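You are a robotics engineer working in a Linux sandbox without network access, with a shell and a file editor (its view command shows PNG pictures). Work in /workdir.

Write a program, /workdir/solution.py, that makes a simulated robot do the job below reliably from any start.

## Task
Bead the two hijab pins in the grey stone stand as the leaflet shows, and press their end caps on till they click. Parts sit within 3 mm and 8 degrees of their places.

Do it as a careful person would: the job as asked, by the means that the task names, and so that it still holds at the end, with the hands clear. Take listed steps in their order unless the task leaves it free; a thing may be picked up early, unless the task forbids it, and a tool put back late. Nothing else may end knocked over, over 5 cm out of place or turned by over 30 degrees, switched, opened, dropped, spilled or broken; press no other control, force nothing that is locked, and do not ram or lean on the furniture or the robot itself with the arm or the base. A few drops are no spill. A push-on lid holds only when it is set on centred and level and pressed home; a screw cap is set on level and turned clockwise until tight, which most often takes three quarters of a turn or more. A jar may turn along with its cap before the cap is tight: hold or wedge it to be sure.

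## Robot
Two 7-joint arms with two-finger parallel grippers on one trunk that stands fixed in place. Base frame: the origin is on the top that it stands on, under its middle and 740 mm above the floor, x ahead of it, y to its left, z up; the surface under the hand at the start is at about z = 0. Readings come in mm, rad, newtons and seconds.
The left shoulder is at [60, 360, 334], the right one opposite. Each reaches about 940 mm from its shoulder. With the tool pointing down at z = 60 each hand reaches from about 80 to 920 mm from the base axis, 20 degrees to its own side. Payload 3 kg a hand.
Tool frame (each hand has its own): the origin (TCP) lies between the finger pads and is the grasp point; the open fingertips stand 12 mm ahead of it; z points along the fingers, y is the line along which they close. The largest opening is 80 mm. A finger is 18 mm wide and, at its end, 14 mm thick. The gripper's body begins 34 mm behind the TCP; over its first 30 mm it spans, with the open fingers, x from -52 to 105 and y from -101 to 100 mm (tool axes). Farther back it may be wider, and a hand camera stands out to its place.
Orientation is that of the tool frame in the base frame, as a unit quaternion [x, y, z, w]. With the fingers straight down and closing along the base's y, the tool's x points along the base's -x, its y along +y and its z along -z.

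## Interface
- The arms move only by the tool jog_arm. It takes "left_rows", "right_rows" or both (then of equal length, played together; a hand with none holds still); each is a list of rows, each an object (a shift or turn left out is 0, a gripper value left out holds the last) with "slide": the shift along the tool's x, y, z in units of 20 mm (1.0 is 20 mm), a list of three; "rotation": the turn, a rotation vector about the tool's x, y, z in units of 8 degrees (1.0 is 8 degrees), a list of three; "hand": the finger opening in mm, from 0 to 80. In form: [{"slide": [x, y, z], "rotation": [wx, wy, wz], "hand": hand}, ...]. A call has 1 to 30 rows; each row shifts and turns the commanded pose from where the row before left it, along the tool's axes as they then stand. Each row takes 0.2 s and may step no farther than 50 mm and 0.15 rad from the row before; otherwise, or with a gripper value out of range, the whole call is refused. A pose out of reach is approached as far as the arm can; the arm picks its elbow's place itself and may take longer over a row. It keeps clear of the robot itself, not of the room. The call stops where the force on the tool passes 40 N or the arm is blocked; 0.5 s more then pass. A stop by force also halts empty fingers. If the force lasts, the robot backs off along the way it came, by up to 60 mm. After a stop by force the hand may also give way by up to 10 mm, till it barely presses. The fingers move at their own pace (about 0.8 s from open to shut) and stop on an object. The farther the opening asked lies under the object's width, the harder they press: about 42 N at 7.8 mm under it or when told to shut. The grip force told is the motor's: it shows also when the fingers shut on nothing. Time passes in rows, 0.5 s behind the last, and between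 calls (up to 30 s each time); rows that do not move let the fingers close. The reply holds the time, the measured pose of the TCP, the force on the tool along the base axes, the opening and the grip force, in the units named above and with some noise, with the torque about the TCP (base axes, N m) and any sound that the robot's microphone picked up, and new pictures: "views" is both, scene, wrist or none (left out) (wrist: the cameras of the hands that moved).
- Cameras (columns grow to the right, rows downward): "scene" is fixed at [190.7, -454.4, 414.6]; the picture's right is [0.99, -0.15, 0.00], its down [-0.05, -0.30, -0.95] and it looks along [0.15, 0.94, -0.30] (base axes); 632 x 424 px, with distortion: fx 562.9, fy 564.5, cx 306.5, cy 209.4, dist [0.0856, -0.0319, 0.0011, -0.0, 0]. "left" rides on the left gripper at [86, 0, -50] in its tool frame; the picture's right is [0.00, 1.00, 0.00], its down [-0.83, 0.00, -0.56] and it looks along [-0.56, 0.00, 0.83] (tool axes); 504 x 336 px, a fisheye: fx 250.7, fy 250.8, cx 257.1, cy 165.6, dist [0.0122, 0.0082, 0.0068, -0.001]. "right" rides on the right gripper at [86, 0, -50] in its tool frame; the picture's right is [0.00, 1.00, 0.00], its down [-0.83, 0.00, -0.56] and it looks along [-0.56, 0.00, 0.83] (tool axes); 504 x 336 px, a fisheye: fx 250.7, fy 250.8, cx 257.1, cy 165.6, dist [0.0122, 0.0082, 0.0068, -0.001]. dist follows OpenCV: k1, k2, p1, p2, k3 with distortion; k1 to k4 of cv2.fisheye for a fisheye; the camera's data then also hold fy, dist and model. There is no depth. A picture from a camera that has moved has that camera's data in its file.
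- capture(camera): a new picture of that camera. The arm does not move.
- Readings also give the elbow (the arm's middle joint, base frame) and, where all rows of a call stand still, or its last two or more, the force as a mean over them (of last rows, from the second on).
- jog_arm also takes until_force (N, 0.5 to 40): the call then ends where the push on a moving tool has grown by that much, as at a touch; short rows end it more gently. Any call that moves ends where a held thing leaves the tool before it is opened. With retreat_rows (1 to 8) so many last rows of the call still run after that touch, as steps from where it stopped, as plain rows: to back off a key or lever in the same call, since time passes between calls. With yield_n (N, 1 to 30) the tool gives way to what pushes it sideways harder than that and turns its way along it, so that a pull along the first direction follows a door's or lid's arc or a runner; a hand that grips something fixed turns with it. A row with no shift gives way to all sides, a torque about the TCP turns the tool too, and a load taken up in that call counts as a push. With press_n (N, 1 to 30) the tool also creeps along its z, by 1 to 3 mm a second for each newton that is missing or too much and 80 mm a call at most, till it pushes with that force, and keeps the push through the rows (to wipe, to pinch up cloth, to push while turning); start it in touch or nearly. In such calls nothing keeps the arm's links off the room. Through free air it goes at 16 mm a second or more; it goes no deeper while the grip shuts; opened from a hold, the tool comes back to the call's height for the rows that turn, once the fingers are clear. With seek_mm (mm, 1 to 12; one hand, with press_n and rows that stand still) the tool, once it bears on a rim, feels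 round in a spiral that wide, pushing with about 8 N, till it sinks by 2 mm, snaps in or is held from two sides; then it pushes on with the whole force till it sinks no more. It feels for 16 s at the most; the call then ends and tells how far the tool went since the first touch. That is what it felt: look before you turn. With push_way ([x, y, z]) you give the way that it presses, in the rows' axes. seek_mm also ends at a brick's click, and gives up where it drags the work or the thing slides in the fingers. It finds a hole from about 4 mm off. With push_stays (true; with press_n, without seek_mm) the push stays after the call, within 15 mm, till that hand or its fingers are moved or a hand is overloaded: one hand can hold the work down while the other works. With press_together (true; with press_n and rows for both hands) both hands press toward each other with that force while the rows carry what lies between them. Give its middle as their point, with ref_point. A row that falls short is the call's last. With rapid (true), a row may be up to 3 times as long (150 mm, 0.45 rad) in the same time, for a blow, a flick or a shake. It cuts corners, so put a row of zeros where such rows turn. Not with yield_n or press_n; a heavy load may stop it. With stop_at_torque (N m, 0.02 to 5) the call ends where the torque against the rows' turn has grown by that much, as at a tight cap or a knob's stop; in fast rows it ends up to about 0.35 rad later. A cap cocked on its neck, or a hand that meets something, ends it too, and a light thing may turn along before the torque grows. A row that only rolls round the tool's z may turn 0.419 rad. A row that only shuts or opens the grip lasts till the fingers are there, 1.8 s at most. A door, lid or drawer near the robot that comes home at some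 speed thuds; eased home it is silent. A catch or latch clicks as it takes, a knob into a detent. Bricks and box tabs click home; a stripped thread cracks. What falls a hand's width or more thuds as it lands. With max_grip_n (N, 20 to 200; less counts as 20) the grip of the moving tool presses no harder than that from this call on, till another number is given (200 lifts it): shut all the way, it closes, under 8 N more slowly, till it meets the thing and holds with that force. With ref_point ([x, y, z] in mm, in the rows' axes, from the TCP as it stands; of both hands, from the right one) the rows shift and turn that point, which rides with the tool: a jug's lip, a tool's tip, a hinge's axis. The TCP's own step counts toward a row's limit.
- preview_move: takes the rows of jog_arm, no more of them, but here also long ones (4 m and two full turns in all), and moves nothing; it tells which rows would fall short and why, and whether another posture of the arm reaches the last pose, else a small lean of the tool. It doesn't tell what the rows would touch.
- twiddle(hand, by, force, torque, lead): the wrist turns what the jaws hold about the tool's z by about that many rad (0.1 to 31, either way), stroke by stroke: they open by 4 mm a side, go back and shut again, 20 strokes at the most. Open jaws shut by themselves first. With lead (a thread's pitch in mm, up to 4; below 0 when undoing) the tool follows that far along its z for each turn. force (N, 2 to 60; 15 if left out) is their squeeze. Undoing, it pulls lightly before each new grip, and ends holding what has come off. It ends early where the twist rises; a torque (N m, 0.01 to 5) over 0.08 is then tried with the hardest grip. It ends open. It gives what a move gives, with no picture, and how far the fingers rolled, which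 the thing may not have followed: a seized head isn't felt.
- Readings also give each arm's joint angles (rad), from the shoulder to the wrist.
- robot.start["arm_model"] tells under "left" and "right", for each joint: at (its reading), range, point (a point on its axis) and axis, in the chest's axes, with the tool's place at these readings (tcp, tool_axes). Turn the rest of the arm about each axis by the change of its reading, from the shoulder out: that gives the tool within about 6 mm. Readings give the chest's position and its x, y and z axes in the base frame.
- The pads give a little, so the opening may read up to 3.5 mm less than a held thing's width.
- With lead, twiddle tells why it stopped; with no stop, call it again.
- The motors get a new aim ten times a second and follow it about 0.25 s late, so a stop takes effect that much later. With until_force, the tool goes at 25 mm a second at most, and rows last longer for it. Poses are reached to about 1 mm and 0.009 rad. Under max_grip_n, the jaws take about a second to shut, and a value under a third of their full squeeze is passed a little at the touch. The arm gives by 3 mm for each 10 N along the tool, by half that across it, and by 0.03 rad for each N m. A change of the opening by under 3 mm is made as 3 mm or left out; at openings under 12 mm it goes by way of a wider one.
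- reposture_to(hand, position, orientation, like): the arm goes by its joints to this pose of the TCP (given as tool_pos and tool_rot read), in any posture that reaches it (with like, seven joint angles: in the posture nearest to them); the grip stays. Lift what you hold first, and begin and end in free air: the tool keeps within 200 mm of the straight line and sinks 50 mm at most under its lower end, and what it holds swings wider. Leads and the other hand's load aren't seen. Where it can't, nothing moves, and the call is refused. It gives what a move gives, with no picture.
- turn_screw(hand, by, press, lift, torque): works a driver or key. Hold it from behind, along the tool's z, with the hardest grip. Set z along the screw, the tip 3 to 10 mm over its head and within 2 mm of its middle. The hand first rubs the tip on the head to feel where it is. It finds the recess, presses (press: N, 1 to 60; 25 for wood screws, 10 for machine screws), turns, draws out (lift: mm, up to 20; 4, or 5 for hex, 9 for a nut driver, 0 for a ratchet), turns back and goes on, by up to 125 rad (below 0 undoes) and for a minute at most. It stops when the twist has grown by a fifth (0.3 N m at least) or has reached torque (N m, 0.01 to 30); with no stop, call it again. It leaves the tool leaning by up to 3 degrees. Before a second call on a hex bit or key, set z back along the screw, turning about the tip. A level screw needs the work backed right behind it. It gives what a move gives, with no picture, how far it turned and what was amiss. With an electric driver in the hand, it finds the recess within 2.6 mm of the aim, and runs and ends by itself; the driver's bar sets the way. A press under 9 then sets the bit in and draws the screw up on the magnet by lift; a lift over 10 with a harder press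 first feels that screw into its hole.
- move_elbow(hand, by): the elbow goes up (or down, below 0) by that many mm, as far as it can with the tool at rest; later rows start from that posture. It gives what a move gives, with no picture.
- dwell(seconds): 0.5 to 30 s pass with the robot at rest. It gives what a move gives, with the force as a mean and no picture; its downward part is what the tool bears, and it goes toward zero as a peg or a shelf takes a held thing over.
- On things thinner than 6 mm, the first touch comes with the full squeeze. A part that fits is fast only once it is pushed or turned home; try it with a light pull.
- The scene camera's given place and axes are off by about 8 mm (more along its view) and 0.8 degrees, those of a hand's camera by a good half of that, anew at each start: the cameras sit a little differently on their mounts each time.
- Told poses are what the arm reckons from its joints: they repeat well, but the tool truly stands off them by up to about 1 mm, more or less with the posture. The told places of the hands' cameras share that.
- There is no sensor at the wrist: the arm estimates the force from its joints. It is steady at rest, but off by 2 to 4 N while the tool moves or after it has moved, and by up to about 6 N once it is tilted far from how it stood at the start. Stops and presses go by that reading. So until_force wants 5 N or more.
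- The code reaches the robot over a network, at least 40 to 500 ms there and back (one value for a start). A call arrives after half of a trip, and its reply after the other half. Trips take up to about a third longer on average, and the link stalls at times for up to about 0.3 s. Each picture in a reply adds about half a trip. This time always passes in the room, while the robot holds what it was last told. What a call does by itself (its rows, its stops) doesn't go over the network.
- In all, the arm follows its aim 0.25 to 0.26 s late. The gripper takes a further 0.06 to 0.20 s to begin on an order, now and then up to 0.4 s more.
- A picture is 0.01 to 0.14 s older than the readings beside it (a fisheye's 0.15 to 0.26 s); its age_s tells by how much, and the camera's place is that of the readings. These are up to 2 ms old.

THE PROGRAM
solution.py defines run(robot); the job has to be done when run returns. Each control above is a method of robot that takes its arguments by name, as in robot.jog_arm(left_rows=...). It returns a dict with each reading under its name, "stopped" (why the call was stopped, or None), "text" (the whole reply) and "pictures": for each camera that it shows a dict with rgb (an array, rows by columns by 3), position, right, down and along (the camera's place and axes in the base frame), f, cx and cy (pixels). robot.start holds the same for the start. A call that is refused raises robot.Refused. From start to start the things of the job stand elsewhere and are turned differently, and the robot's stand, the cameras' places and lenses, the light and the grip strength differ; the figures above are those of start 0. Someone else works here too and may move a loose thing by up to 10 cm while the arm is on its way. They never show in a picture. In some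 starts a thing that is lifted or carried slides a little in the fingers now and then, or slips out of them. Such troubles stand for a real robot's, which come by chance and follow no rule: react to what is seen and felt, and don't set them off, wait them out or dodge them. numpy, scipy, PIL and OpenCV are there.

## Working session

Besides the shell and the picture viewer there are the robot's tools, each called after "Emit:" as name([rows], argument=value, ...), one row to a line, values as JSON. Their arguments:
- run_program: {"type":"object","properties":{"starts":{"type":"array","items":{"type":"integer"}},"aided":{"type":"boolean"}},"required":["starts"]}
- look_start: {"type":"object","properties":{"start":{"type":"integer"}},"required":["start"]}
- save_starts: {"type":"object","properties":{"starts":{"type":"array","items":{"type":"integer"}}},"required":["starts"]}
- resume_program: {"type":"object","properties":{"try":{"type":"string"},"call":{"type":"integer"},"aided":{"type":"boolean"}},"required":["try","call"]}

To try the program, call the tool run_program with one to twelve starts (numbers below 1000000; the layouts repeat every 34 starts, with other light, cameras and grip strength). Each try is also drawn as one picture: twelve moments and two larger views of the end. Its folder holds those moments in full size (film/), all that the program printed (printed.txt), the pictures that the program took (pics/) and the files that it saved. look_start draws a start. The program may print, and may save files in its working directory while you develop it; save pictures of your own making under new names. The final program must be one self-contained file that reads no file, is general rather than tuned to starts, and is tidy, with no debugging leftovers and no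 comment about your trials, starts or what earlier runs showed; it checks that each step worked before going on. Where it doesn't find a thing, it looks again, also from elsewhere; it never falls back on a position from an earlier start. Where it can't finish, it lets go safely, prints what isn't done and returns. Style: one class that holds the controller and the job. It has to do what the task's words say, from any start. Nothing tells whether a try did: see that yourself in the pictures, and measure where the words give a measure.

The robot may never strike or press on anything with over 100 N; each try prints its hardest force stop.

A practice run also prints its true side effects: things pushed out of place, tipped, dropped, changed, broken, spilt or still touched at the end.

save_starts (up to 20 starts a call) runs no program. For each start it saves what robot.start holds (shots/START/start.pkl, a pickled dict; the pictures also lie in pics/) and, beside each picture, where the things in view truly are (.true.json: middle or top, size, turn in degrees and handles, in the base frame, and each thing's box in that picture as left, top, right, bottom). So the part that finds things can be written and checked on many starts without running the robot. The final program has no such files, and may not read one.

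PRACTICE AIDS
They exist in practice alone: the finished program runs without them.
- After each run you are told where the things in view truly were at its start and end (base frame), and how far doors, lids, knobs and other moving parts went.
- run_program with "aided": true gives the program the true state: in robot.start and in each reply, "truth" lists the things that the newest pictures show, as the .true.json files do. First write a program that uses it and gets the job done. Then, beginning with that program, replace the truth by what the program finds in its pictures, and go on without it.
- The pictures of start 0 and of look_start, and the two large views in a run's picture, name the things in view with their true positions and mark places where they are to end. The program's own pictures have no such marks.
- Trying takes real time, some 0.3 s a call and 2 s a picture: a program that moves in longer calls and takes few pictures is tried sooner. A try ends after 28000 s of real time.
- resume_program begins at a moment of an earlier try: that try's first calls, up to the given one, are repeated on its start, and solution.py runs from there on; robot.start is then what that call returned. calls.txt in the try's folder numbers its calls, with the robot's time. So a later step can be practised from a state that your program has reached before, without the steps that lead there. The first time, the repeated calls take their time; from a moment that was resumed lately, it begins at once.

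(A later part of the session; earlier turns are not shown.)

```bash
cd /workdir; cat src/a_head.py src/f_job.py
```

```text
"""Bead two hijab pins in the stone stand and press their end caps on.

Lengths are in mm and in the base frame. A hand's stance is a heading (the bearing
from the fingers to its camera) and a tilt (camera side raised), both in degrees.
"""
from itertools import product
from types import SimpleNamespace

import cv2
import numpy as np
from scipy.ndimage import gaussian_filter1d, maximum_filter
from scipy.optimize import least_squares, linear_sum_assignment
from scipy.spatial.distance import cdist
from scipy.spatial.transform import Rotation

# The leaflet's steps: both pins, the beads layer by layer, both caps.
STEPS = [("pin", "gold", "gold"), ("pin", "silver", "silver"),
         ("bead", "green", "gold"), ("bead", "blue", "silver"),
         ("bead", "white", "gold"), ("bead", "pink", "silver"),
         ("bead", "red", "gold"), ("bead", "black", "silver"),
         ("bead", "white", "gold"),
         ("cap", "gold", "gold"), ("cap", "silver", "silver")]

# Sizes. A pin's place is the foot of its collar, between its blunt tip and its point.
# A profile lists (radius, height) about a part's middle.
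PIN_TIP, PIN_POINT = {"gold": 57.0, "silver": 47.0}, -47.0
COLLAR_HEIGHT, PIN_RADIUS = 9.0, 1.3
# How far a pin can slide down between the fingers and still be held.
PIN_SLIDE = 25.0
HEIGHT = {"bead": 10.0, "cap": 14.0}
PROFILE = {
    "bead": np.array([(4.4, 5), (6, 4.6), (6.9, 3.2), (7.2, 1), (7.2, -1), (6.9, -3.2), (6, -4.6), (4.4, -5)]),
    "cap": np.array([(0, 7), (2.3, 6.55), (4.2, 5.25), (5.5, 3.3), (6, 1), (6.3, -3), (6.2, -6.3), (5.2, -7.2)]),
    "collar": np.array([(2.8, 4.7), (4.9, 4), (5.6, 2), (5.6, -2), (4.9, -4), (2.8, -4.7)])}
BORE_RADIUS = 2.1
# What a fit gains or loses for each rad that it leans: a bore hardly shows from the side, a dome fits any way.
HANDICAP = {"bead": 0.038, "cap": -0.016}
TILTS = (-29, -22, -10, 0, 10, 20, 27, 33, 39, 45, 52)
GRIP = {"pin": (0.4, 4.3), "bead": (11.5, 16.5), "cap": (8.5, 13.0)}
STAND = dict(size=(110, 55, 52), pitch=56, ring=11, hue=(0.04, 0.01))
BLOCK = dict(size=(100, 60, 50), pitch=48, ring=10, hue=(0.36, 0.56))
BOARD = dict(size=(220, 115, 5), ring=0)
ROLL_RADIUS, ROLL_HEIGHT, ROLL_PITCH = 24.0, 92.0, 80.0
LEAFLET_WIDTH, LEAFLET_DEPTH, LEAFLET_SLOPE = 420.0, 193.0, 65.0
WALL_GAP = 19.0

# Colours are brightness, red minus green and yellow minus blue; a hue is the last two over the first.
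OPPONENT = np.array([[1 / 3, 1 / 3, 1 / 3], [1.2, -1.2, 0], [0.6, 0.6, -1.2]])
TABLE_RGB, TABLE_HUE = (1.15, 1.0, 0.87), (0.18, 0.24)
# How each part looks: log brightness against its surroundings, hue, unevenness.
LOOKS = {"green": (-0.32, -0.60, 0.11, 0.11), "white": (0.53, 0.08, 0.12, 0.07), "red": (-0.27, 1.12, 0.55, 0.10),
         "blue": (-0.19, -0.19, -0.71, 0.09), "pink": (0.29, 0.50, 0.18, 0.09), "black": (-0.77, 0.10, 0.10, 0.13),
         "gold": (-0.35, 0.51, 1.06, 0.34), "silver": (-0.02, 0.11, 0.14, 0.32)}
# The way in which a pin's thin shaft differs from what is behind it.
SHEEN = {"gold": np.array([0.2, 0.2, 1]), "silver": np.array([1, 0, -0.6])}

# The arms. The left one mirrors the right one, and the wrists are never bent back past straight.
# Links and hand are spheres (x, y, z, radius).
HANDS = ("left", "right")
OTHER = {"left": "right", "right": "left"}
SHOULDER = {"left": np.array([60, 360, 334.0]), "right": np.array([60, -360, 334.0])}
SIGN = {"left": np.array([-1, 1, -1, 1, -1, 1, -1]), "right": np.ones(7)}
LOW = np.array([-2.862, -1.728, -2.862, 0.105, -2.862, 0.1, -3.648])
HIGH = np.array([2.862, 1.728, 2.862, 3.037, 2.862, 3.124, 2.077])
UPPER_ARM, FOREARM, WRIST = np.array([82.5, 0, 316]), np.array([-82.5, 0, 384]), np.array([-88, 0, 207.0])
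LINKS = [
    np.r_[np.linspace((0, 0, -334, 76), (0, 0, -190, 58), 5), np.linspace((0, 0, -150, 57), (0, 0, -40, 57), 3),
          [(-50, 0, -300, 80), (-80, 0, -300, 70)]],
    np.r_[np.linspace((0, -72, 0, 58), (0, 72, 0, 58), 4), [(0, -35, -60, 57)]],
    np.r_[np.linspace((0, 0, 80, 60), (0, 0, 230, 58), 4), [(40, 25, 275, 58)],
          np.linspace((82.5, -55, 316, 57), (82.5, 55, 316, 57), 3)],
    np.r_[[(-40, -25, 45, 58)], np.linspace((-82.5, 0, 100, 58), (-82.5, 0, 170, 58), 3)],
    np.r_[np.linspace((0, 35, -175, 45), (0, 78, -110, 32), 3), [(0, 88, -65, 32), (0, 88, -30, 38)],
          np.linspace((0, -5, 0, 48), (0, 82, 0, 48), 4)],
    np.r_[[(-45, 0, 0, 46)], np.linspace((-88, 0, -40, 44), (-88, 0, 65, 46), 4)]]
PALM = np.array(
    [(0, y, z, 25) for y in np.linspace(-79, 79, 7) for z in (-58, -88)]
    + [(x, y, -38, 5) for x in (-18, 18) for y in np.linspace(-97, 97, 11)]
    + [(-48, y, z, 5) for y in (-15, 15) for z in (-48, -82)]
    + [(x, y, z, 0) for x, z in ((106, -41), (116, -58), (116, -86)) for y in (-16, 16)]
    + [(-32, 0, -63, 21), (40, 0, -72, 20), (68, 0, -68, 20), (91, 0, -69, 23), (0, 0, -130, 47), (0, 0, -162, 47)]
    + [(0, y, -138, 26) for y in (-72, -45, 45, 72)])
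FINGER = np.array([(x, y, 12, 0) for x in (-9, 9) for y in (0, 7, 14)]
                  + [(x, 7, z, 7) for x in (-3, 3) for z in (4, -4)] + [(0, 14, -14, 13), (0, 15, -27, 14)])
# The robot will not bring an arm into these spheres round its mast and its two bases.
KEEP_OUT = np.array([(-45, 0, z, 92 if z < 150 else 72) for z in range(0, 800, 50)]
                    + [(60, y, z, 101 if z < 150 else 75)
                       for y in (-360, 360) for z in (60, 85, 115, 140, 200, 240, 280)])
PARK = {"left": ((330, 385, 520), 185, 20), "right": ((330, -170, 360), 215, 25)}
# Where the hands look over the table from: (x, y, z) and heading, the cameras facing down.
LOOKOUTS = {"left": [((290, 400, 240), 195), ((440, 410, 230), 215), ((550, 370, 240), 165),
                     ((540, 170, 240), 190), ((390, 190, 230), 135), ((230, 170, 230), 150)],
            "right": [((300, 40, 230), 215), ((470, 30, 230), 265), ((450, 220, 230), 200), ((260, 230, 230), 255)]}
# The offsets, ahead and sideways, at which a hole is felt for.
SPIRAL = np.array([(0, 0), (1, 0), (-1, 0), (0, 1), (0, -1), (0.9, 0.9), (-0.9, -0.9), (0.9, -0.9), (-0.9, 0.9),
                   (2, 0), (-2, 0), (0, 0), (1.9, 0.9), (-1.9, -0.9), (1.9, -0.9), (-1.9, 0.9), (3, 0), (-3, 0)])
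ESCAPES = np.array([(0, 0, 190), (110, 0, 110), (0, -110, 110.0)])
CAMERA_POS, CAMERA_AXIS = np.array([86, 0, -50.0]), np.array([-0.56, 0, 0.83])
OPEN, WIDE = 24.0, 78.0
# Limits on the grip, in N. Round things are carried gently, since a hard squeeze can flick them away.
GENTLE, FIRM = 20, 200
UP = np.array([0, 0, 1.0])


def unit(v):
    return v / (np.linalg.norm(v, axis=-1, keepdims=True) + 1e-9)


def flat(v):
    return v * np.array([1, 1, 0])


def circle(n):
    angle = np.arange(n) * 2 * np.pi / n
    return np.stack([np.cos(angle), np.sin(angle)], -1)


def turn(axis, angle):
    """Rotation matrices about y or z, for any array of angles in rad."""
    i, j = (2, 0) if axis == "y" else (0, 1)
    out = np.tile(np.eye(3), np.shape(angle) + (1, 1))
    out[..., i, i] = out[..., j, j] = np.cos(angle)
    out[..., j, i], out[..., i, j] = np.sin(angle), -np.sin(angle)
    return out


def stance(heading, tilt):
    return turn("z", np.radians(heading + 180)) @ turn("y", np.radians(tilt)) @ np.diag([-1.0, 1, -1])


def solid(centre, half, rot=np.eye(3), radius=0.0, weight=1.0):
    """A box whose upright edges are rounded outward by radius; weight scales distances to it."""
    return np.r_[centre, half, np.ravel(rot), radius, weight]


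TABLE = solid((400, 0, -50), (2000, 2000, 50), weight=12)


class Setback(RuntimeError):
    """A step did not work out and has to be tried afresh."""


class Refusal(Setback):
    """The robot would not make a move."""


class PinBeader:
    """The two arms, what they have seen of the table, and the job."""

    def __init__(self, robot):
        self.robot, self.state = robot, robot.start
        self.mount = {hand: np.zeros(6) for hand in HANDS}
        self.gain = {hand: np.ones(3) for hand in HANDS}
        self.marks, self.barred, self.tuned = [], [], set()
        self.room = [TABLE, solid((500, 0, 0), (350, 2000, 130)), solid((0, 1045, 0), (2000, 500, 2000))]
        self.stand = self.block = self.board = self.held = None
        self.surveys, self.clicked = 0, False
        self.parts = [SimpleNamespace(name=f"{colour} {kind}", kind=kind, colour=colour, metal=metal, done=False,
                                      pos=None, axis=UP, last_seen=None, decoys=[],
                                      box="block" if kind == "pin" else None)
                      for kind, colour, metal in STEPS]
        self.pins = {part.metal: part for part in self.parts if part.kind == "pin"}

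    # ------------------------------------------------------------------ handling

    def grasp(self, part, plan, point):
        """Come down on a point, close on the part, make sure of it and lift it."""
        hand, target = plan.hand, point - plan.rot @ plan.hold
        try:
            self.jog(hand, target + plan.rise * plan.way, plan.rot)
            self.fingers(hand, max(plan.gaps))
            self.jog(hand, target + 14 * plan.way, plan.rot)
            self.settle(hand, target + 14 * plan.way, plan.rot, 0.8)
            if self.jog(hand, target, plan.rot, 3, touch=7) and self.pose(hand)[0][2] > target[2] + 1.5:
                raise Setback(f"the fingers met something over the {part.name}")
            force = self.force(hand)
            self.fingers(hand, 0, FIRM if part.kind == "pin" else GENTLE)
            if part.box and np.linalg.norm(self.force(hand) - force) > 4.5:
                raise Setback(f"the fingers wedged the {part.name} in the {part.box}")
            if not GRIP[part.kind][0] < self.gap(hand) < GRIP[part.kind][1]:
                if part.kind == "bead" and abs(self.gap(hand) - HEIGHT["bead"]) < 1.5:
                    part.axis = plan.rot[:, 1]
                raise Setback(f"the fingers did not close rightly on the {part.name}")
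        except Setback:
            self.barred.append(plan)
            self.fingers(hand, max(plan.gaps))
            if part.kind == "pin":
                self.lose(part, point)
            self.jog(hand, self.pose(hand)[0] + 30 * plan.way, plan.rot, 15, slack=30)
            raise
        pos, rot = self.pose(hand)
        self.held = SimpleNamespace(part=part, hand=hand, gap=self.gap(hand), tilt=plan.tilt,
                                    pos=(part.pos - pos) @ rot * (1, 0, 1), axis=part.axis @ rot)
        part.box = None
        self.jog(hand, pos + plan.rise * plan.way, plan.rot, 15)

    def release(self, plan):
        """Let go and rise to the top of the approach."""
        self.held = None
        self.fingers(plan.hand, OPEN)
        pos, rot = self.pose(plan.hand)
        self.jog(plan.hand, flat(pos) + (plan.tcp[2] + plan.rise) * UP, rot, 15, slack=12)

    def pick(self, part, plan):
        """Pick up a bead or cap; False if a close look calls for a new plan."""
        self.tune(plan.hand)
        self.hover(plan)
        axis = part.axis
        if not self.inspect(part, self.two_looks(plan)):
            self.doubt(part)
            return False
        shift = part.pos - plan.point
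        room = self.hand_room(self.gripper(*plan.gaps), plan.tcp + shift, plan.rot, self.obstacles([part]))
        if np.linalg.norm(shift) > 3.5 or abs(part.axis @ axis) < 0.93 or room + plan.leeway < -1:
            return False
        self.grasp(part, plan, part.pos)
        return True

    def pick_plan(self, part, hand, tilt, sweep=0, depth=5.2, **options):
        """How a hand would take a bead or cap. With sweep, it lies that far off centre and one finger brings it in."""
        hold = self.pinch(tilt, min(self.underside(part.kind, part.axis) - 1.3, depth), sweep != 0) + (0, sweep, 0)
        gaps = np.linspace(15, 2 * abs(sweep) + 19, 3) if sweep else (OPEN,)
        return self.approach(hand, part.pos, tilt, hold, 50 if sweep else 42, gaps, [part], slant=sweep != 0, **options)

    def fitting_plan(self, part, hand, tilt):
        """How a hand would bring a bead or cap down its pin."""
        pin = self.pins[part.metal]
        tip = PIN_TIP[pin.colour]
        height = max(self.stack(pin) + HEIGHT[part.kind] / 2, tip - 22)
        hold = self.pinch(tilt, min(HEIGHT[part.kind] / 2 - 1.3, 5.2))
        return self.snug_approach(hand, pin.pos + height * UP, tilt, hold, tip + 36 - height,
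                                  without=[p for p in self.parts if p.metal == part.metal and (p.done or p is part)])

    def stack(self, pin):
        """How far over the stand a pin's collar and beads reach."""
        beads = [part for part in self.parts if part.kind == "bead" and part.done and part.metal == pin.metal]
        return COLLAR_HEIGHT + len(beads) * HEIGHT["bead"]

    def place(self, part):
        """Where a bead or cap is to end, if it is the next one for its pin."""
        pin = self.pins[part.metal]
        return pin.pos + (self.stack(pin) + HEIGHT["bead"] / 2 if part.kind == "bead" else PIN_TIP[pin.colour]) * UP

    def free_spots(self, part):
        """Open places on the table, the roomiest first."""
        spots = self.grid(0, 30)[8:18, 6:20].reshape(-1, 3)
        solids = self.obstacles([part])[1:]
        solids[:, 16] = np.where(solids[:, 5] < 10, 2.5, 1)
        taken = [solid(flat(s), (0, 0, 99), radius=150) for s in SHOULDER.values()]
        taken += [solid(box.pos - box.aside, (0, 0, 50), radius=60) for box in (self.stand, self.block)
                  if np.linalg.norm(box.aside) > 10]
        room = self.clearance(np.c_[spots, 0 * spots[:, 0]][:, None], np.r_[solids, taken])
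        order = np.argsort(np.linalg.norm(spots - (370, 250, 0), axis=1) / 8 - np.minimum(room, 110))
        return [spots[k] for k in order if room[k] > 35]

    def set_down_plan(self, part, hand, tilt, hold, axis, fittings=()):
        """Where to put a part down so that one of the fitting hands can take it from there."""
        corners = stance(0, tilt)[2] @ (FINGER[:6, :3] - hold).T
        height = max(self.underside(part.kind, axis), 1.2 - corners.min())
        for spot in self.free_spots(part)[:12:2]:
            plan = self.approach(hand, spot + height * UP, tilt, hold, 42, without=[part])
            if plan and (not fittings or any(self.approach(f.hand, spot + 5 * UP, f.tilt, self.pinch(f.tilt, 3.7), 42,
                                                           without=[part]) for f in fittings[:3])):
                return plan
        return None

    def set_down(self, plan):
        part = self.held.part
        self.hover(plan)
        self.jog(plan.hand, plan.tcp + 12 * UP, plan.rot)
        self.jog(plan.hand, plan.tcp, plan.rot, 2, touch=6)
        part.pos, part.axis = self.resting(part, plan.point, UP), UP
        part.last_seen = part.pos
        self.release(plan)

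    def put_aside(self, tip_by=0):
        """Put down the bead or cap in hand. Tipped half way over, a bead falls flat however it was held."""
        held = self.held
        tilt = max(held.tilt - tip_by, -25)
< truncated lines 280-412 >
..., "block"):
            box = getattr(self, name)
            if box and np.linalg.norm(box.aside) > 10 and (plan := self.slide_plan(name, -box.aside)):
                self.slide(name, plan, -box.aside)

    def fetch(self, part):
        """Get a bead or cap, upright, into a hand that can fit it, unless it turns out to be on its pin."""
        for _ in range(10):
            if part.pos is None:
                self.hunt(part)
            if part.box:
                return
            fittings = [plan for way in product(HANDS, (15, 25, 35, 45)) if (plan := self.fitting_plan(part, *way))]
            if not fittings:
                self.barred.clear()
                raise Setback(f"no hand can get at the {part.metal} pin")
            for plan in fittings:
                plan.cost += abs(plan.tilt - 30) / 25 + 0.5 * (plan.hand not in self.tuned)
            fittings.sort(key=lambda plan: plan.cost)
            best = None
            for fitting in fittings if part.axis[2] > 0.95 else ():
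                if fitting.cost < (best.cost if best else fittings[0].cost + 1.5):
                    pick = self.pick_plan(part, fitting.hand, fitting.tilt)
                    if pick and (best is None or pick.cost + fitting.cost < best.cost):
                        pick.cost += fitting.cost
                        best = pick
            if best is None:
                self.relay(part, fittings)
            elif self.pick(part, best):
                return
        raise Setback(f"the {part.name} could not be picked up")

    # ------------------------------------------------------------------ the job

    def lower_onto(self, plan, mouth, target, pitch, depth):
        """Lower the held part until its mouth (tool frame) is depth below a target, feeling round if it is stopped."""
        hand, rot = plan.hand, plan.rot
        across = np.array([unit(flat(rot[:, 0])), rot[:, 1]])
        aims = [target + pitch * offset @ across for offset in SPIRAL]
        touch = (target - rot @ mouth)[2]
        brim, tried, self.clicked = touch, [], False
        while aims:
            aim = aims.pop(0)
            over = flat(aim - rot @ mouth)
            self.jog(hand, over + self.pose(hand)[0][2] * UP, rot)
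            if not self.jog(hand, over + (brim + 3) * UP, rot, 5, touch=7):
                for _ in range(5):
                    pos, now = self.pose(hand)
                    miss = flat(aim - pos - now @ mouth)
                    if np.linalg.norm(miss) < 0.3 * pitch:
                        break
                    self.jog(hand, pos + 0.6 * miss, now)
                self.jog(hand, flat(self.pose(hand)[0]) + (touch - depth) * UP, self.pose(hand)[1], 2, touch=5)
            reached = self.pose(hand)[0][2]
            brim = max(brim, reached)
            if self.clicked or reached < brim - 0.55 * depth:
                return
            if tried and min(tried)[0] < brim - 0.55 * depth:
                aims.insert(0, tried.pop(tried.index(min(tried)))[2])
            else:
                tried.append((reached, len(aims), aim))
            self.jog(hand, flat(self.pose(hand)[0]) + (brim + 4) * UP, rot)
        self.jog(hand, self.pose(hand)[0] + 15 * UP, rot)
        raise Setback(f"the {self.held.part.name} did not go on")

    @staticmethod
    def pin_grip(pin):
        """How far above the foot of its collar a pin is held."""
        return PIN_TIP[pin.colour] - 19

    def pin_plan(self, pin, hand, tilt, box, hold=0 * UP):
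        """How a hand would draw a pin from its ring in a box, or put it there."""
        point = self.seat(box, pin.metal) + self.pin_grip(pin) * UP
        return self.snug_approach(hand, point, tilt, hold, 19 - PIN_POINT + PIN_SLIDE, without=[pin])

    def draw_pin(self, pin):
        """Take a pin out of the block with a hand that can also put it into the stand."""
        best = None
        for tilt, hand in product((25, 15, 35, 0, 45, -15, 60), HANDS):
            cost = abs(tilt - 25) / 25 + 0.5 * (hand not in self.tuned) + (tilt > 45)
            take = (best is None or cost < best.cost) and self.pin_plan(pin, hand, tilt, self.block)
            put = take and self.pin_plan(pin, hand, tilt, self.stand)
            if put and (best is None or cost + take.cost + put.cost < best.cost):
                take.cost += cost + put.cost
                best = take
        if best is None:
            self.barred.clear()
            raise Setback(f"no hand can move the {pin.name}")
        self.tune(best.hand)
        self.hover(best)
        before = self.look(best.hand)
        pin.pos = self.measure_seat("block", pin.metal, best, self.two_looks(best))
        self.grasp(pin, best, pin.pos + self.pin_grip(pin) * UP)
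        if not self.has_stayed(self.block, before, self.look(best.hand)):
            self.barred.append(best)
            self.jog(best.hand, pin.pos + self.pin_grip(pin) * UP, best.rot, 4, touch=6)
            self.lose(pin, pin.pos)
            self.release(best)
            self.survey()
            raise Setback(f"the block came up with the {pin.name}")

    @staticmethod
    def upright_tilt(axis):
        """The hand's tilt at which a direction in the tool's frame points up."""
        return np.degrees(np.arctan2(axis[0], -axis[2]))

    def lying_plans(self, pin, grips, skews, leeway=0):
        """The ways of taking a lying pin by its shaft, at given heights on it and given angles to it."""
        yaw = np.degrees(np.arctan2(pin.axis[1], pin.axis[0]))
        for hand, tilt, grip, ahead in product(HANDS, TILTS, grips, (yaw, yaw + 180)):
            plan = self.approach(hand, pin.pos + grip * pin.axis, tilt, self.pinch(tilt, 4.2), 42, (OPEN + 8,), [pin],
                                 headings=ahead + np.array(skews), leeway=leeway)
            if plan:
                plan.axis, plan.grip = unit(pin.axis @ plan.rot * (1, 0, 1)), grip
                yield plan

    def righting_plan(self, pin):
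        """How a hand would take a lying pin so as to hold it upright over a ring afterwards, or None."""
        for plan in sorted(self.lying_plans(pin, [self.pin_grip(pin)], [0]), key=lambda plan: plan.cost):
            tilt = self.upright_tilt(plan.axis)
            if -46 < tilt < 70 and any(self.pin_plan(pin, plan.hand, tilt, box, plan.hold)
                                       for box in (self.stand, self.block)):
                return plan
        return None

    def loosening_plan(self, pin):
        """How a hand would get hold of a lying pin in any way at all, or None."""
        for skews, leeway in (([0], 0), (range(-45, 46, 15), 0), (range(-45, 46, 15), 2)):
            plans = list(self.lying_plans(pin, (20, PIN_TIP[pin.colour] - 12, -14, -32), skews, leeway))
            if plans:
                return min(plans, key=lambda plan: plan.cost + abs(plan.grip) / 30 + abs(plan.tilt - 15) / 30)
        return None

    def lift_pin(self, pin):
        """Take up a lying pin, after first laying it in a better place if need be."""
        righting = self.righting_plan(pin)
        plan = righting or self.make_way(lambda: self.loosening_plan(pin), pin)
        self.hover(plan)
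        self.grasp(pin, plan, plan.point)
        held = self.held
        held.axis = plan.axis
        held.pos, held.tilt = plan.hold - plan.grip * held.axis, self.upright_tilt(held.axis)
        if not righting:
            self.lay_pin(pin)
            raise Setback(f"the {pin.name} has to be taken another way")

    def laying_plan(self, pin):
        """How to lay the pin in hand on the open table: as level as can be, and if possible to be righted from there."""
        held, fallback = self.held, None
        tilt = min(range(TILTS[0], TILTS[-1] + 1), key=lambda t: abs(stance(0, t)[2] @ held.axis))
        lowest = np.r_[FINGER[:6, :3], held.pos + np.outer((PIN_POINT, PIN_TIP[pin.colour]), held.axis)] - held.pos
        height = max(1.2 - (lowest @ stance(0, tilt)[2]).min(), PROFILE["collar"][:, 0].max())
        for spot, heading in product(self.free_spots(pin)[:12:3], (180, 225, 135, 270, 90, 315, 45, 0)):
            plan = self.approach(held.hand, spot + height * UP, tilt, held.pos, 50, without=[pin], headings=[heading])
            pin.pos, pin.axis = spot + 5.6 * UP, unit(flat(stance(heading, tilt) @ held.axis))
            if plan and self.righting_plan(pin):
                return plan
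            fallback = fallback or plan
        self.barred.clear()
        return fallback

    def lay_pin(self, pin):
        plan = self.laying_plan(pin)
        if plan is None:
            raise Setback(f"there is no room to lay the {pin.name} down")
        self.hover(plan)
        self.jog(plan.hand, plan.tcp, plan.rot, 4, touch=5)
        self.lose(pin, plan.point)
        self.release(plan)

    def plant_pin(self, pin, name):
        """Put the pin in hand into its ring in the stand or the block; False if the hand cannot get there."""
        held, box = self.held, getattr(self, name)
        hand = held.hand
        plan = self.pin_plan(pin, hand, held.tilt, box, held.pos + self.pin_grip(pin) * held.axis)
        if plan is None:
            return False
        self.hover(plan)
        seat = self.measure_seat(name, pin.metal, plan, self.two_looks(plan))
        try:
            self.lower_onto(plan, held.pos + PIN_POINT * held.axis, seat, 2.6, 12)
        except Setback:
            if self.held:
                self.lay_pin(pin)
            raise
        pos, rot = self.pose(hand)
        home = pos[2] + seat[2] - (pos + rot @ held.pos)[2]
        if not self.jog(hand, flat(pos) + (home + 6) * UP, rot, 5, touch=9):
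            self.jog(hand, flat(self.pose(hand)[0]) + (home - 2) * UP, rot, 1.5, touch=5)
        pin.pos, pin.axis, pin.box = seat, UP, name
        self.release(plan)
        return True

    def seat_pin(self, pin):
        """Move a pin from the block, or from wherever it has fallen, to its seat in the stand."""
        if pin.pos is None:
            self.hunt_pin(pin)
        if pin.box == "block":
            self.draw_pin(pin)
        elif pin.box is None and self.held is None:
            self.lift_pin(pin)
        if self.held and not self.plant_pin(pin, "stand"):
            if not self.plant_pin(pin, "block"):
                self.lay_pin(pin)
            raise Setback(f"the {pin.name} has to be taken another way")
        self.verify(pin)

    def fit_part(self, part):
        """Thread a bead onto its pin, or press a cap onto it."""
        if self.held is None:
            self.fetch(part)
        if self.held:
            plan = self.fitting_plan(part, self.held.hand, self.held.tilt)
            if plan is None:
                self.put_aside()
                raise Setback(f"the {part.name} has to be taken another way")
            self.thread(part, plan)
        self.verify(part)

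    def thread(self, part, plan):
        """Bring the part in hand down over its pin's tip, press it home if it is a cap, and let go of it there."""
        pin, hand = self.pins[part.metal], plan.hand
        self.hover(plan)
        self.tighten(hand)
        views = self.two_looks(plan)
        pin.pos = self.measure_seat("stand", part.metal, plan, views)
        tip = pin.pos + PIN_TIP[pin.colour] * UP
        centre = self.in_hand(views)
        try:
            self.lower_onto(plan, centre - self.held.axis * HEIGHT[part.kind] / 2, tip, 1.4, 7)
            if part.kind == "cap":
                self.press_cap(hand)
        except Setback:
            self.barred.append(plan)
            if self.held:
                self.rise(hand)
                self.put_aside(45 if part.kind == "bead" else 0)
            raise
        self.held, part.pos, part.axis, part.box = None, self.place(part), UP, "stand"
        try:
            if part.kind == "bead":
                pos, rot = self.pose(hand)
                self.jog(hand, flat(pos) + (plan.point - rot @ centre + UP)[2] * UP, rot, 4, touch=8)
        finally:
            self.release(plan)

    def verify(self, part):
        """Make sure by sight that a part is in its place on the stand, from other sides too if it seems not to be."""
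        hands = self.hands_by_nearness(part.pos)
        seen = self.shows(part, [self.look(hands[0])]) or self.is_there(part, self.look_at(part.pos, 190, hands, 3))
        if not seen:
            self.lose(part, part.pos)
            raise Setback(f"the {part.name} is not on the stand")
        part.done = True

    def press_cap(self, hand):
        """Press the held cap straight down, ever harder, until it is heard to go home."""
        for force in (10, 15, 20, 26):
            if not self.clicked:
                down = -UP @ self.pose(hand)[1]
                self.command("jog_arm", **{f"{hand}_rows": [{}] * 8}, press_n=force, push_way=down.tolist())
        if not self.clicked:
            raise Setback(f"the {self.held.part.name} did not click")

    def rise(self, hand):
        """Lift a hand out of the work."""
        pos, rot = self.pose(hand)
        if pos[2] < 150 and self.can_shift(hand, 45 * UP):
            self.jog(hand, pos + 45 * UP, rot, 10, touch=15, slack=30)

    def attempt(self, step, *arguments, tries=14):
        """Carry out a step, starting it afresh whenever it goes wrong; tells whether it got done."""
        for earlier in range(tries):
            try:
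                for hand in HANDS if earlier else ():
                    self.rise(hand)
                step(*arguments)
                return True
            except Exception as trouble:
                print(f"Setback: {trouble}.")
        return False

    def work(self):
        """Take the leaflet's steps in their order, for as long as they can be done."""
        if not self.attempt(self.survey, tries=6):
            return
        for part in self.parts:
            if part.kind != "pin":
                self.attempt(self.bring_out, part, tries=4)
        for part in self.parts:
            if not self.attempt(self.seat_pin if part.kind == "pin" else self.fit_part, part):
                return

    def let_go(self):
        """Put down whatever is still in hand."""
        if self.held is None:
            return
        part = self.held.part
        if part.kind != "pin":
            self.put_aside()
        elif not self.plant_pin(part, "block"):
            self.lay_pin(part)

    def park(self, hand):
        self.rise(hand)
        self.swing(hand, self.parked(hand))

    def run(self):
        self.work()
        self.attempt(self.let_go, tries=3)
        self.attempt(self.put_back, tries=4)
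        for hand in HANDS:
            self.attempt(self.park, hand, tries=3)
        left = [part.name + (f" on the {part.metal} pin" if part.kind == "bead" else "")
                for part in self.parts if not part.done]
        print("Not done: " + ", ".join(left) + "." if left else "Both pins are beaded and capped.")


def run(robot):
    PinBeader(robot).run()
```

```bash
cd /workdir; sed -n 108,250p src/f_job.py
```

```text
        self.jog(plan.hand, plan.tcp, plan.rot, 2, touch=6)
        part.pos, part.axis = self.resting(part, plan.point, UP), UP
        part.last_seen = part.pos
        self.release(plan)

    def put_aside(self, tip_by=0):
        """Put down the bead or cap in hand. Tipped half way over, a bead falls flat however it was held."""
        held = self.held
        tilt = max(held.tilt - tip_by, -25)
        plan = self.set_down_plan(held.part, held.hand, tilt, held.pos, stance(0, tilt) @ held.axis)
        if plan is None:
            raise Setback(f"there is no room to put the {held.part.name} down")
        self.set_down(plan)

    def relay_plan(self, part, fittings):
        """How to take a part, if need be in a tight way, and where to stand it up; None if no hand gets at it."""
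        headings = np.arange(0, 360, 5)
        lean = np.degrees(np.arctan2(part.axis[1], part.axis[0]))
        square = headings[abs((headings - lean + 90) % 180 - 90) < 18] if part.axis[2] < 0.95 else headings[::2]
        sweeps = (-30.5, -15, 15, 30.5)
        for offsets, options in (((0,), dict(headings=square)), ((0,), dict(headings=square, depth=3)),
                                 ((0,), dict(headings=headings, leeway=2)), (sweeps, dict(headings=headings)),
                                 (sweeps, dict(headings=headings, leeway=2)),
                                 ((0, *sweeps), dict(headings=headings, leeway=5))):
            picks = []
            for hand, tilt, sweep in product(HANDS, TILTS, offsets):
                plan = self.pick_plan(part, hand, tilt, sweep, **options)
                if plan:
                    held = part.axis @ plan.rot
                    plan.later = min(range(-20, 51, 5), key=lambda t: abs(t - 20) / 4000 - (stance(0, t) @ held)[2])
                    plan.axis = stance(0, plan.later) @ held
                    plan.cost += 12 * (1 - plan.axis[2]) + abs(tilt - 20) / 50
                    picks.append(plan)
            for plan in sorted(picks, key=lambda plan: plan.cost):
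                plan.put = self.set_down_plan(part, plan.hand, plan.later, plan.hold * (1, 0, 1), plan.axis, fittings)
                if plan.put:
                    return plan
        return None

    def relay(self, part, fittings):
        """Carry a part that lies askew, or out of the fitting hand's reach, to an open place and stand it up."""
        plan = self.make_way(lambda: self.relay_plan(part, fittings), part)
        if self.pick(part, plan):
            self.held.tilt = plan.later
            self.set_down(plan.put)
            self.put_back()

    def tightness(self, part, box):
        """How much of the margins it takes to get at a part while the pins stand in a given box."""
        places = [pin.pos for pin in self.pins.values()]
        for pin in self.pins.values():
            pin.pos = self.seat(box, pin.metal)
        plan = self.relay_plan(part, ())
        for pin, place in zip(self.pins.values(), places):
            pin.pos = place
        return plan.leeway if plan else np.inf

    def bring_out(self, part):
        """Move a bead or cap into the open early if the pins would shut it in once they are in the stand."""
        if self.held:
            self.put_aside()
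        for _ in range(3):
            if part.pos is not None and np.linalg.norm(part.pos - self.stand.pos) < 200:
                later = self.tightness(part, self.stand)
                if later and self.tightness(part, self.block) < later:
                    self.relay(part, ())

    def slide_plan(self, name, shift):
        """How a hand would take the stand or the block across its width and slide it over the table, or None."""
        box = getattr(self, name)
        solids = self.obstacles([box, *(part for part in self.parts if part.box == name)])
        rot, half = turn("z", box.yaw), np.array(box.size) / 2
        foot = np.clip(np.c_[70 * circle(40), np.zeros(40)], -half, half) @ rot.T + box.pos
        swept = np.concatenate([np.c_[foot + shift * k / 10 + 3 * UP, np.full(40, k / 4)] for k in range(1, 11)])
        if min(self.clearance(swept, solids[1:]), self.apart(swept, KEEP_OUT)) < 0:
            return None
        plans = []
        for hand, tilt, end in product(HANDS, (0, 25, -25, 38, 45, -45, 60), (0, -1, 1)):
            point = box.pos + rot @ (end * (half[0] - 12), 0, box.size[2] - (7 if end else 14))
            plan = self.approach(hand, point, tilt, 0 * UP, 40, (WIDE,), slant=True,
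                                 headings=np.degrees(box.yaw) + np.array([0, 180]))
            if plan:
                path = self.follow(hand, plan.below, shift)
                path = np.r_[path, self.follow(hand, path[-1], plan.rise * plan.way)]
                room = self.arm_clearance(hand, path, self.gripper(WIDE), solids, self.parked(OTHER[hand]))
                if room.min() > 2 and self.within_limits(path):
                    plan.cost += self.strain(path).max() + 0.5 * abs(end)
                    plans.append(plan)
        return min(plans, key=lambda plan: plan.cost, default=None)

    def slide(self, name, plan, shift):
        """Slide the stand or the block gently over the table."""
        hand, box = plan.hand, getattr(self, name)
        self.hover(plan)
        try:
            self.fingers(hand, WIDE)
            met = self.jog(hand, plan.tcp, plan.rot, 5, touch=7)
            if not met:
                self.fingers(hand, 0)
            if met or abs(self.gap(hand) - box.size[1]) > 5:
                self.barred.append(plan)
                raise Setback(f"the fingers did not close rightly on the {name}")
            start = self.pose(hand)[0]
            try:
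                self.jog(hand, start + shift + 4 * UP, plan.rot, 5, touch=32)
            finally:
                box.marks = {}
                self.shift_box(name, flat(self.pose(hand)[0] - start))
        finally:
            self.fingers(hand, WIDE)
            self.jog(hand, self.pose(hand)[0] + plan.rise * plan.way, plan.rot, 15, slack=30)

    def make_way(self, planner, part):
        """What a planner finds for getting at a part, after sliding the block or the stand aside if that helps."""
        def leeway(name, shift):
            self.shift_box(name, shift)
            found = planner()
            self.shift_box(name, -shift)
            return found.leeway if found else np.inf

        plan = planner()
        needed, best = plan.leeway if plan else np.inf, None
        for name in ("block", "stand") if needed > 2 else ():
            away = unit(flat(getattr(self, name).pos - part.pos))
            least = leeway(name, 5000 * away)
            for reach, angle in product((50, 80, 115, 150), (0, 0.5, -0.5, 1, -1, 1.5, -1.5)):
                shift = reach * turn("z", angle) @ away
                slide = needed > least and self.slide_plan(name, shift)
                if slide and (left := leeway(name, shift)) < needed:
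                    needed, best = left, (name, slide, shift)
        if best:
            self.slide(*best)
            plan = planner()
        if plan is None:
            self.barred.clear()
            self.doubt(part)
            raise Setback(f"no hand can get at the {part.name}")
        return plan

    def put_back(self):
        """Return the stand or the block to its place if it was slid aside."""
        for name in ("stand", "block"):
            box = getattr(self, name)
```

```bash
cd /workdir; cat src/e_know.py
```

```text
    # ------------------------------------------------------------------ knowing where things are

    def overview(self):
        """Pictures of the whole table from both hands, from new places each time."""
        turn_no, views = self.surveys % 5, []
        self.surveys += 1
        for hand, lookouts in LOOKOUTS.items():
            for pos, heading in lookouts:
                pos = np.array(pos) + (-45 * (turn_no % 2), 25 * (turn_no % 3), 15 * (turn_no // 2))
                headings = heading + np.arange(-20, 21, 10) - 25 * turn_no
                if plan := self.approach(hand, pos, 30, 0 * UP, 1, headings=headings):
                    self.hover(plan)
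                    views.append(self.look(hand))
        return views

    def survey(self):
        """Look over the whole table and take stock."""
        views = self.overview()
        first = self.block is None
        if first:
            self.balance(views)
        hits = self.patches(views)
        if first:
            for reach in (28, 18, 11, 6):
                self.marks = [mark for mark in self.gather(hits, views, 7, reach) if len(mark.sightings) > 3]
                self.calibrate()
            self.marks = []
            self.find_room(views)
            self.board = self.find_box(BOARD, views)
        self.locate("stand", STAND, views)
        self.locate("block", BLOCK, views)
        self.identify(hits, views)
        self.calibrate()

    @staticmethod
    def nearest(views, point, count):
        return sorted(views, key=lambda view: np.linalg.norm(view.pos - point))[:count]

    def patches(self, views):
        return [hit for view in views for hit in self.discs(view, 7, 7, 1.6, True)]

    def locate(self, name, shape, views):
        """Find the stand or the block, or notice that it has been moved."""
        old, box = getattr(self, name), self.find_box(shape, views)
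        if old is not None and (box is None or box.score < 0.75 * old.score or np.linalg.norm(box.pos - old.pos) < 3):
            return
        if box is None:
            raise Setback(f"the {name} is not in sight")
        if old is not None:
            box.yaw += np.pi * (np.cos(box.yaw - old.yaw) < 0)
            box.aside = old.aside
        setattr(self, name, box)
        self.shift_box(name, 0 * UP)

    def shift_box(self, name, shift):
        """Note that the stand or the block is shifted, and its pins and what is on them with it."""
        box = getattr(self, name)
        box.pos, box.aside = box.pos + shift, box.aside + shift
        for part in self.parts:
            if part.box == name:
                part.pos = self.seat(box, part.metal) + (0 if part.kind == "pin" else part.pos[2] - box.size[2]) * UP

    def note_rings(self, box, views):
        """Add a box's rings, as these views show them, to the marks that calibrate the cameras."""
        for metal in PIN_TIP:
            centre = self.seat(box, metal)
            if metal not in box.marks:
                box.marks[metal] = SimpleNamespace(pos=centre, height=box.size[2], doubt=0.3, blur=0.3, sightings=[])
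                self.marks.append(box.marks[metal])
            for view in views:
                if self.sees(view, centre + 12 * self.fan(UP, 4), 400).all():
                    found, score = self.search(lambda p: self.rim(view, p, box.ring), centre, (5, 5, 0))
                    if score > 0.33:
                        box.marks[metal].sightings.append(self.sighting(view, found))

    def tune(self, hand):
        """Before a hand's first fine work, calibrate its camera close up on the boxes' rings."""
        if hand in self.tuned:
            return
        for box in (self.stand, self.block):
            self.note_rings(box, self.look_at(box.pos + box.size[2] * UP, 175, [hand], 2))
        self.calibrate()
        self.tuned.add(hand)

    def unlikeness(self, part, look):
        expected = np.array(LOOKS[part.colour])
        hue = 0.07 + 0.13 * np.hypot(*expected[1:3])
        return (((look - expected) / (0.25, hue, hue, 0.11)) ** 2).sum()

    def identify(self, hits, views):
        """Match the patches seen on the table to the loose beads and caps."""
        bases = [solid(flat(shoulder), (0, 0, 99), radius=78) for shoulder in SHOULDER.values()]
        solids = np.r_[self.obstacles([part for part in self.parts if part.kind != "pin"])[1:], bases]
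        found = []
        for mark in self.gather(hits, views, 7, 6):
            if self.clearance(np.r_[mark.pos[:2], 14, 0][None], solids) < 4:
                continue
            near = self.nearest([view for view, _ in mark.sightings], mark.pos, 4)
            fits = {kind: self.search(lambda p: sum(self.part_score(v, kind, p, UP + 0 * p) for v in near) / len(near),
                                      mark.pos, (3, 3, 4), 5, 96) for kind in HEIGHT}
            pos, score = max(fits.values(), key=lambda fit: fit[1])
            found.append(SimpleNamespace(fits=fits, pos=pos, score=score, views=near, look=self.colour(near, pos, 4.6)))
        found = [a for a in found if not any(b.score > a.score and np.linalg.norm(a.pos - b.pos) < 11 for b in found)]
        loose = [p for p in self.parts if p.kind != "pin" and not p.done and not (self.held and self.held.part is p)]
        cost = np.full((len(loose), len(found) + len(loose)), 14.0)
        for i, part in enumerate(loose):
            known = part.pos is not None
            for j, patch in enumerate(found):
                owners = [p for p in loose if p.pos is not None and np.linalg.norm(patch.pos - p.pos) < 8]
                cost[i, j] = self.unlikeness(part, patch.look) + 80 * max(0.36 - patch.score, 0)
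                cost[i, j] += 3 * self.distrust(part, patch.pos)
                if any(owner is part for owner in owners):
                    cost[i, j] = min(cost[i, j], 12) - 6
                else:
                    cost[i, j] += 3 * known + 6 * len(owners)
            if known and sum(self.sees(view, part.pos, 400) for view in views) < 2:
                cost[i, len(found):] = 1
        for i, j in zip(*linear_sum_assignment(cost)):
            part = loose[i]
            if j < len(found):
                pos = found[j].fits[part.kind][0]
                if part.pos is None or np.linalg.norm(pos - part.pos) > 5:
                    part.pos, part.axis = self.resting(part, pos, UP), UP
                    part.last_seen = part.pos
                    self.note_part(part, found[j].views)
            elif cost[i, j] > 1:
                part.pos = None

    def note_part(self, part, views):
        """Add a part that stands on the table or the board to the calibration marks."""
        mark = SimpleNamespace(pos=part.pos, height=part.pos[2], doubt=1.0, blur=0.5, sightings=[])
        for view in views:
            found, _ = self.search(lambda p: self.part_score(view, part.kind, p, UP + 0 * p),
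                                   part.pos, (3, 3, 0), 5, 96)
            mark.sightings.append(self.sighting(view, found))
        self.marks.append(mark)

    @staticmethod
    def beyond(box, point):
        """How far a point lies outside the outline of the stand, the block or the board."""
        if box is None:
            return np.inf
        return (abs((point - box.pos) @ turn("z", box.yaw))[:2] - np.array(box.size[:2]) / 2).max()

    def level(self, point):
        """The height on which a part at this point rests. Close beside the board, it has to be on its edge."""
        return float(max(box.size[2] if self.beyond(box, point) < margin else 0
                         for box, margin in ((self.stand, 2), (self.block, 2), (self.board, 3.2))))

    @staticmethod
    def underside(kind, axis):
        """How far a bead or cap reaches below its middle."""
        return (PROFILE[kind] @ (np.hypot(*axis[:2]), -axis[2])).max()

    def resting(self, part, pos, axis):
        """A measured place, with the height that the part must have there unless it is propped up."""
        lowest = self.underside(part.kind, axis)
        if 0.2 < abs(axis[2]) < 0.97:
            return flat(pos) + max(pos[2], lowest) * UP
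        return flat(pos) + (self.level(pos) + lowest) * UP

    def fit_pose(self, kind, views, near, lean, reach):
        """The best fit of a bead or cap that leans by a given angle, whichever way."""
        def axes(p):
            return turn("z", p[..., 3]) @ (np.sin(lean), 0, np.cos(lean))

        def score(p):
            return sum(self.part_score(view, kind, p[:, :3], axes(p), strict=True) for view in views) / len(views)

        best, clarity = self.search(score, np.r_[near, 0], (reach, reach, 2, np.pi), 10)
        return SimpleNamespace(pos=best[:3], axis=axes(best), clarity=clarity, lean=lean)

    def inspect(self, part, views):
        """Measure a loose bead or cap close up, upright or not; tells how clearly it shows, 0 if it has gone."""
        views = [view for view in views if self.sees(view, part.pos)] or views
        upright = self.fit_pose(part.kind, views, part.pos, 0, 6)
        fits = [upright, self.fit_pose(part.kind, views, upright.pos, np.pi / 2, 3)]
        if abs(self.beyond(self.board, upright.pos) - 3) < 7:
            fits.append(self.fit_pose(part.kind, views, upright.pos, 0.6, 3))
        believed = np.arccos(np.clip(part.axis[2], -1, 1))
        best = max(fits, key=lambda fit: fit.clarity + HANDICAP[part.kind] * fit.lean - 0.01 * abs(fit.lean - believed))
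        if best.clarity < 0.17 or self.unlikeness(part, self.colour(views, best.pos, 4.6)) > 25:
            return 0
        part.pos, part.axis = self.resting(part, best.pos, best.axis), best.axis
        if best is upright:
            part.pos = self.search(lambda p: sum(self.part_score(view, part.kind, p, UP + 0 * p, strict=True)
                                                 for view in views), part.pos, (2, 2, 0))[0]
        part.last_seen = part.pos
        return best.clarity

    @staticmethod
    def lose(part, near):
        """Note that a part is not where it was thought to be."""
        part.last_seen, part.pos, part.box = flat(near), None, None

    def doubt(self, part):
        """Distrust the place where a part seemed to be, so that it is looked for again."""
        part.decoys.append(part.pos)
        self.lose(part, part.pos)

    @staticmethod
    def distrust(part, point):
        """How often a place has misled the search for a part."""
        return sum(np.linalg.norm(point - place) < 10 for place in part.decoys)

    def fit_pin(self, pin, views, collar, axis):
        """The best fit of a free pin, either way round, near a place for its collar and a direction."""
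        def axes(p):
            return turn("z", p[..., 3]) @ turn("y", p[..., 4]) @ UP

        def score(p):
            sunk = np.maximum(45 * abs(np.cos(p[:, 4])) - p[:, 2], 0)
            feet = p[:, :3] - COLLAR_HEIGHT / 2 * axes(p)
            return np.mean([self.pin_score(view, pin, feet, axes(p)) for view in views], 0) - 0.05 * sunk

        best = np.r_[collar, np.arctan2(axis[1], axis[0]), np.arccos(axis[2])]
        for span in ((5, 5, 7, 0.1, 0.15), (1.5, 1.5, 3, 0.03, 0.06)):
            fits = [self.search(score, best + (0, 0, 0, 0, flip), span) for flip in (0, np.pi)]
            best, clarity = max(fits, key=lambda fit: fit[1])
        return SimpleNamespace(collar=best[:3], axis=axes(best), clarity=clarity)

    def pin_guesses(self, pin, views):
        """Where a pin seems to lie level, or to lean with one end on the table; the likeliest place first."""
        hits = [hit for view in views for hit in self.discs(view, 20, 6, 1.4, False)]
        starts = []
        for mark in (mark for z in range(6, 62, 5) for mark in self.gather(hits, views, z, 5)):
            near = self.nearest([view for view in views if self.sees(view, mark.pos)], mark.pos, 3)
            if near and self.clearance(np.r_[mark.pos, 0][None], self.room) > 0:
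                ways = np.concatenate([unit(np.c_[40 * circle(120), np.full(120, z)]) for z in (0, mark.height - 3)])
                ridges = [self.ridges(view, pin, mark.pos + 0 * ways, ways, np.r_[-40:-7:4, 8:41:4]) for view in near]
                score = np.tanh(np.nan_to_num(ridges) / 0.1).mean(0).reshape(len(ways), 2, -1).mean(2).min(1)
                starts.append((score.max(), near, mark.pos, ways[score.argmax()]))
        fits = [self.fit_pin(pin, *start[1:]) for start in sorted(starts, key=lambda start: -start[0])[:12]]
        fits.sort(key=lambda fit: -fit.clarity)
        return [fit for k, fit in enumerate(fits)
                if fit.clarity > 0.35 and all(np.linalg.norm(fit.collar - other.collar) > 15 for other in fits[:k])]

    def inspect_pin(self, pin, guess, hands):
        """Measure a lying pin close up; False if it is not there."""
        views = self.look_at(guess.collar, 185, hands, 3)
        if not views or (fit := self.fit_pin(pin, views, guess.collar, guess.axis)).clarity < 0.5:
            return False
        levels = np.array([self.level(fit.collar), STAND["size"][2], BLOCK["size"][2]]) + PROFILE["collar"][:, 0].max()
        over = fit.collar[2] - min(levels, key=lambda z: abs(z - fit.collar[2]))
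        if abs(fit.axis[2]) < 0.16 and over < 5:
            fit.collar, fit.axis = fit.collar - over * UP, unit(flat(fit.axis))
        pin.pos, pin.axis = fit.collar - COLLAR_HEIGHT / 2 * fit.axis, fit.axis
        return True

    def hunt_pin(self, pin):
        """Find a pin again: in one of its rings, lying round where it was last seen, or anywhere on the table."""
        hands = self.hands_by_nearness(pin.last_seen)
        for name in ("block", "stand"):
            pin.pos, pin.axis, pin.box = self.seat(getattr(self, name), pin.metal), UP, name
            if np.linalg.norm(flat(pin.pos) - pin.last_seen) < 40 or self.surveys > 1:
                if self.is_there(pin, self.look_at(pin.pos, 190, hands, 3)):
                    return
        self.lose(pin, pin.last_seen)
        for wide in (False, True, True):
            views = self.overview() if wide else self.look_at(pin.last_seen, 290, hands, 4)
            if any(self.inspect_pin(pin, guess, hands) for guess in self.pin_guesses(pin, views)[:3]):
                return
        raise Setback(f"the {pin.name} is not to be found")

    def hunt_on(self, box, part):
        """Look for a bead or cap that has fallen onto the stand or the block, or even down its own pin."""
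        top = box.size[2]
        views = self.look_at(box.pos + top * UP, 190, self.hands_by_nearness(box.pos), 4)
        if box is self.stand and part.kind == "bead" and self.pins[part.metal].done:
            part.pos, part.box = self.place(part), "stand"
            if self.is_there(part, views):
                return
        hits = [hit for view in views for hit in self.discs(view, top + 6, 7, 1.6, False)]
        found, part.box = [], None
        for mark in self.gather(hits, views, top + 6, 4):
            apart = min(np.linalg.norm(flat(mark.pos - pin.pos)) for pin in self.pins.values())
            part.pos, part.axis = mark.pos, UP
            if self.beyond(box, mark.pos) < 2 and apart > 10 and (clarity := self.inspect(part, views)):
                found.append((clarity - 0.1 * self.distrust(part, part.pos), part.pos, part.axis))
        _, part.pos, part.axis = max(found, key=lambda fit: fit[0], default=(0, None, UP))

    def hunt(self, part):
        """Find a bead or cap again: round where it was last seen, then all over the table and on the boxes."""
        if part.last_seen is not None:
            views = self.look_at(flat(part.last_seen), 290, self.hands_by_nearness(part.last_seen), 3)
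            self.identify(self.patches(views), views)
        for _ in range(2):
            if part.pos is None:
                self.survey()
            for name in ("stand", "block"):
                if part.pos is None and part.last_seen is not None:
                    self.hunt_on(getattr(self, name), part)
        if part.pos is None:
            raise Setback(f"the {part.name} is not to be found")

    def measure_seat(self, name, metal, plan, views):
        """A pin's ring on the stand or the block, as these views show it; a box that has gone is sought again."""
        box = getattr(self, name)
        pos, yaw, score = self.fit_box(box, views, 4)
        if score < 0.5 * box.score:
            self.barred.append(plan)
            self.survey()
            raise Setback(f"the {name} did not show where it was")
        return self.seat(SimpleNamespace(**{**vars(box), "pos": pos, "yaw": yaw}), metal)

    def has_stayed(self, box, before, after):
        """Whether a box shows in its place about as well in one view as in an earlier one from the same side."""
        return self.fit_box(box, [after], 4)[2] > 0.75 * self.fit_box(box, [before], 4)[2]

    def tip_score(self, pin, views, seat):
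        """How clearly the upper end of a pin shows that stands in a seat."""
        depths, angles = np.linspace(PIN_RADIUS, 25, 6), np.radians([-60, -30, 0, 30, 60])[:, None]

        def score(view, tips):
            sight = unit(tips - self.camera(view)[0])
            side = unit(np.cross(sight, UP))[:, None]
            over = np.cross(side, sight[:, None]) * np.cos(angles) + side * np.sin(angles)
            normals = np.concatenate([side.repeat(6, 1), -side.repeat(6, 1), over], 1)
            axis = tips[:, None] - np.r_[depths, depths, [PIN_RADIUS] * 5][:, None] * UP
            return self.edges(view, axis + PIN_RADIUS * normals, normals).mean(1)

        return self.search(lambda p: np.mean([score(view, p) for view in views], 0),
                           seat + PIN_TIP[pin.colour] * UP, (1.5, 1.5, 0))[1]

    def shows(self, part, views):
        """Whether a pin fills its seat, or its topmost thing looks more like a given part than like the one before."""
        if part.kind == "pin":
            ring = getattr(self, part.box).ring
            seat, _ = self.search(lambda p: sum(self.rim(v, p, ring) for v in views), part.pos, (3, 3, 0), 5, 96)
            filled = self.colour(views, seat, 2)[0] - self.colour(views, seat, 8.5)[0] > -0.8
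            return filled and self.tip_score(part, views, seat) > 0.25
        before = [p for p in self.parts if p.done and p.metal == part.metal][-1]
        pos, _ = self.search(lambda p: sum(self.part_score(v, part.kind, p, UP + 0 * p, strict=True) for v in views),
                             part.pos, (2, 2, 0), 5, 96)
        look = self.colour(views, pos, 4.6)
        return self.unlikeness(part, look) < self.unlikeness(before, look)

    def is_there(self, part, views):
        """Whether at least half of some views show a part in its place."""
        return 2 * sum(self.shows(part, [view]) for view in views) >= max(len(views), 1)

    def in_hand(self, views):
        """Where the held bead or cap is in the tool's frame: between where it was taken and where it shows."""
        held = self.held
        pos, rot = self.pose(held.hand)
        across = np.array([unit(flat(rot[:, 0])), rot[:, 1]])

        def score(offsets):
            centres = pos + rot @ held.pos + offsets @ across
            return sum(self.part_score(view, held.part.kind, centres + view.pos - views[-1].pos,
                                       rot @ held.axis + 0 * centres, rot[:, 1], True) for view in views)

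        return held.pos + 0.6 * np.clip(self.search(score, np.zeros(2), (5, 1.5))[0], -5, 5) @ across @ rot
```

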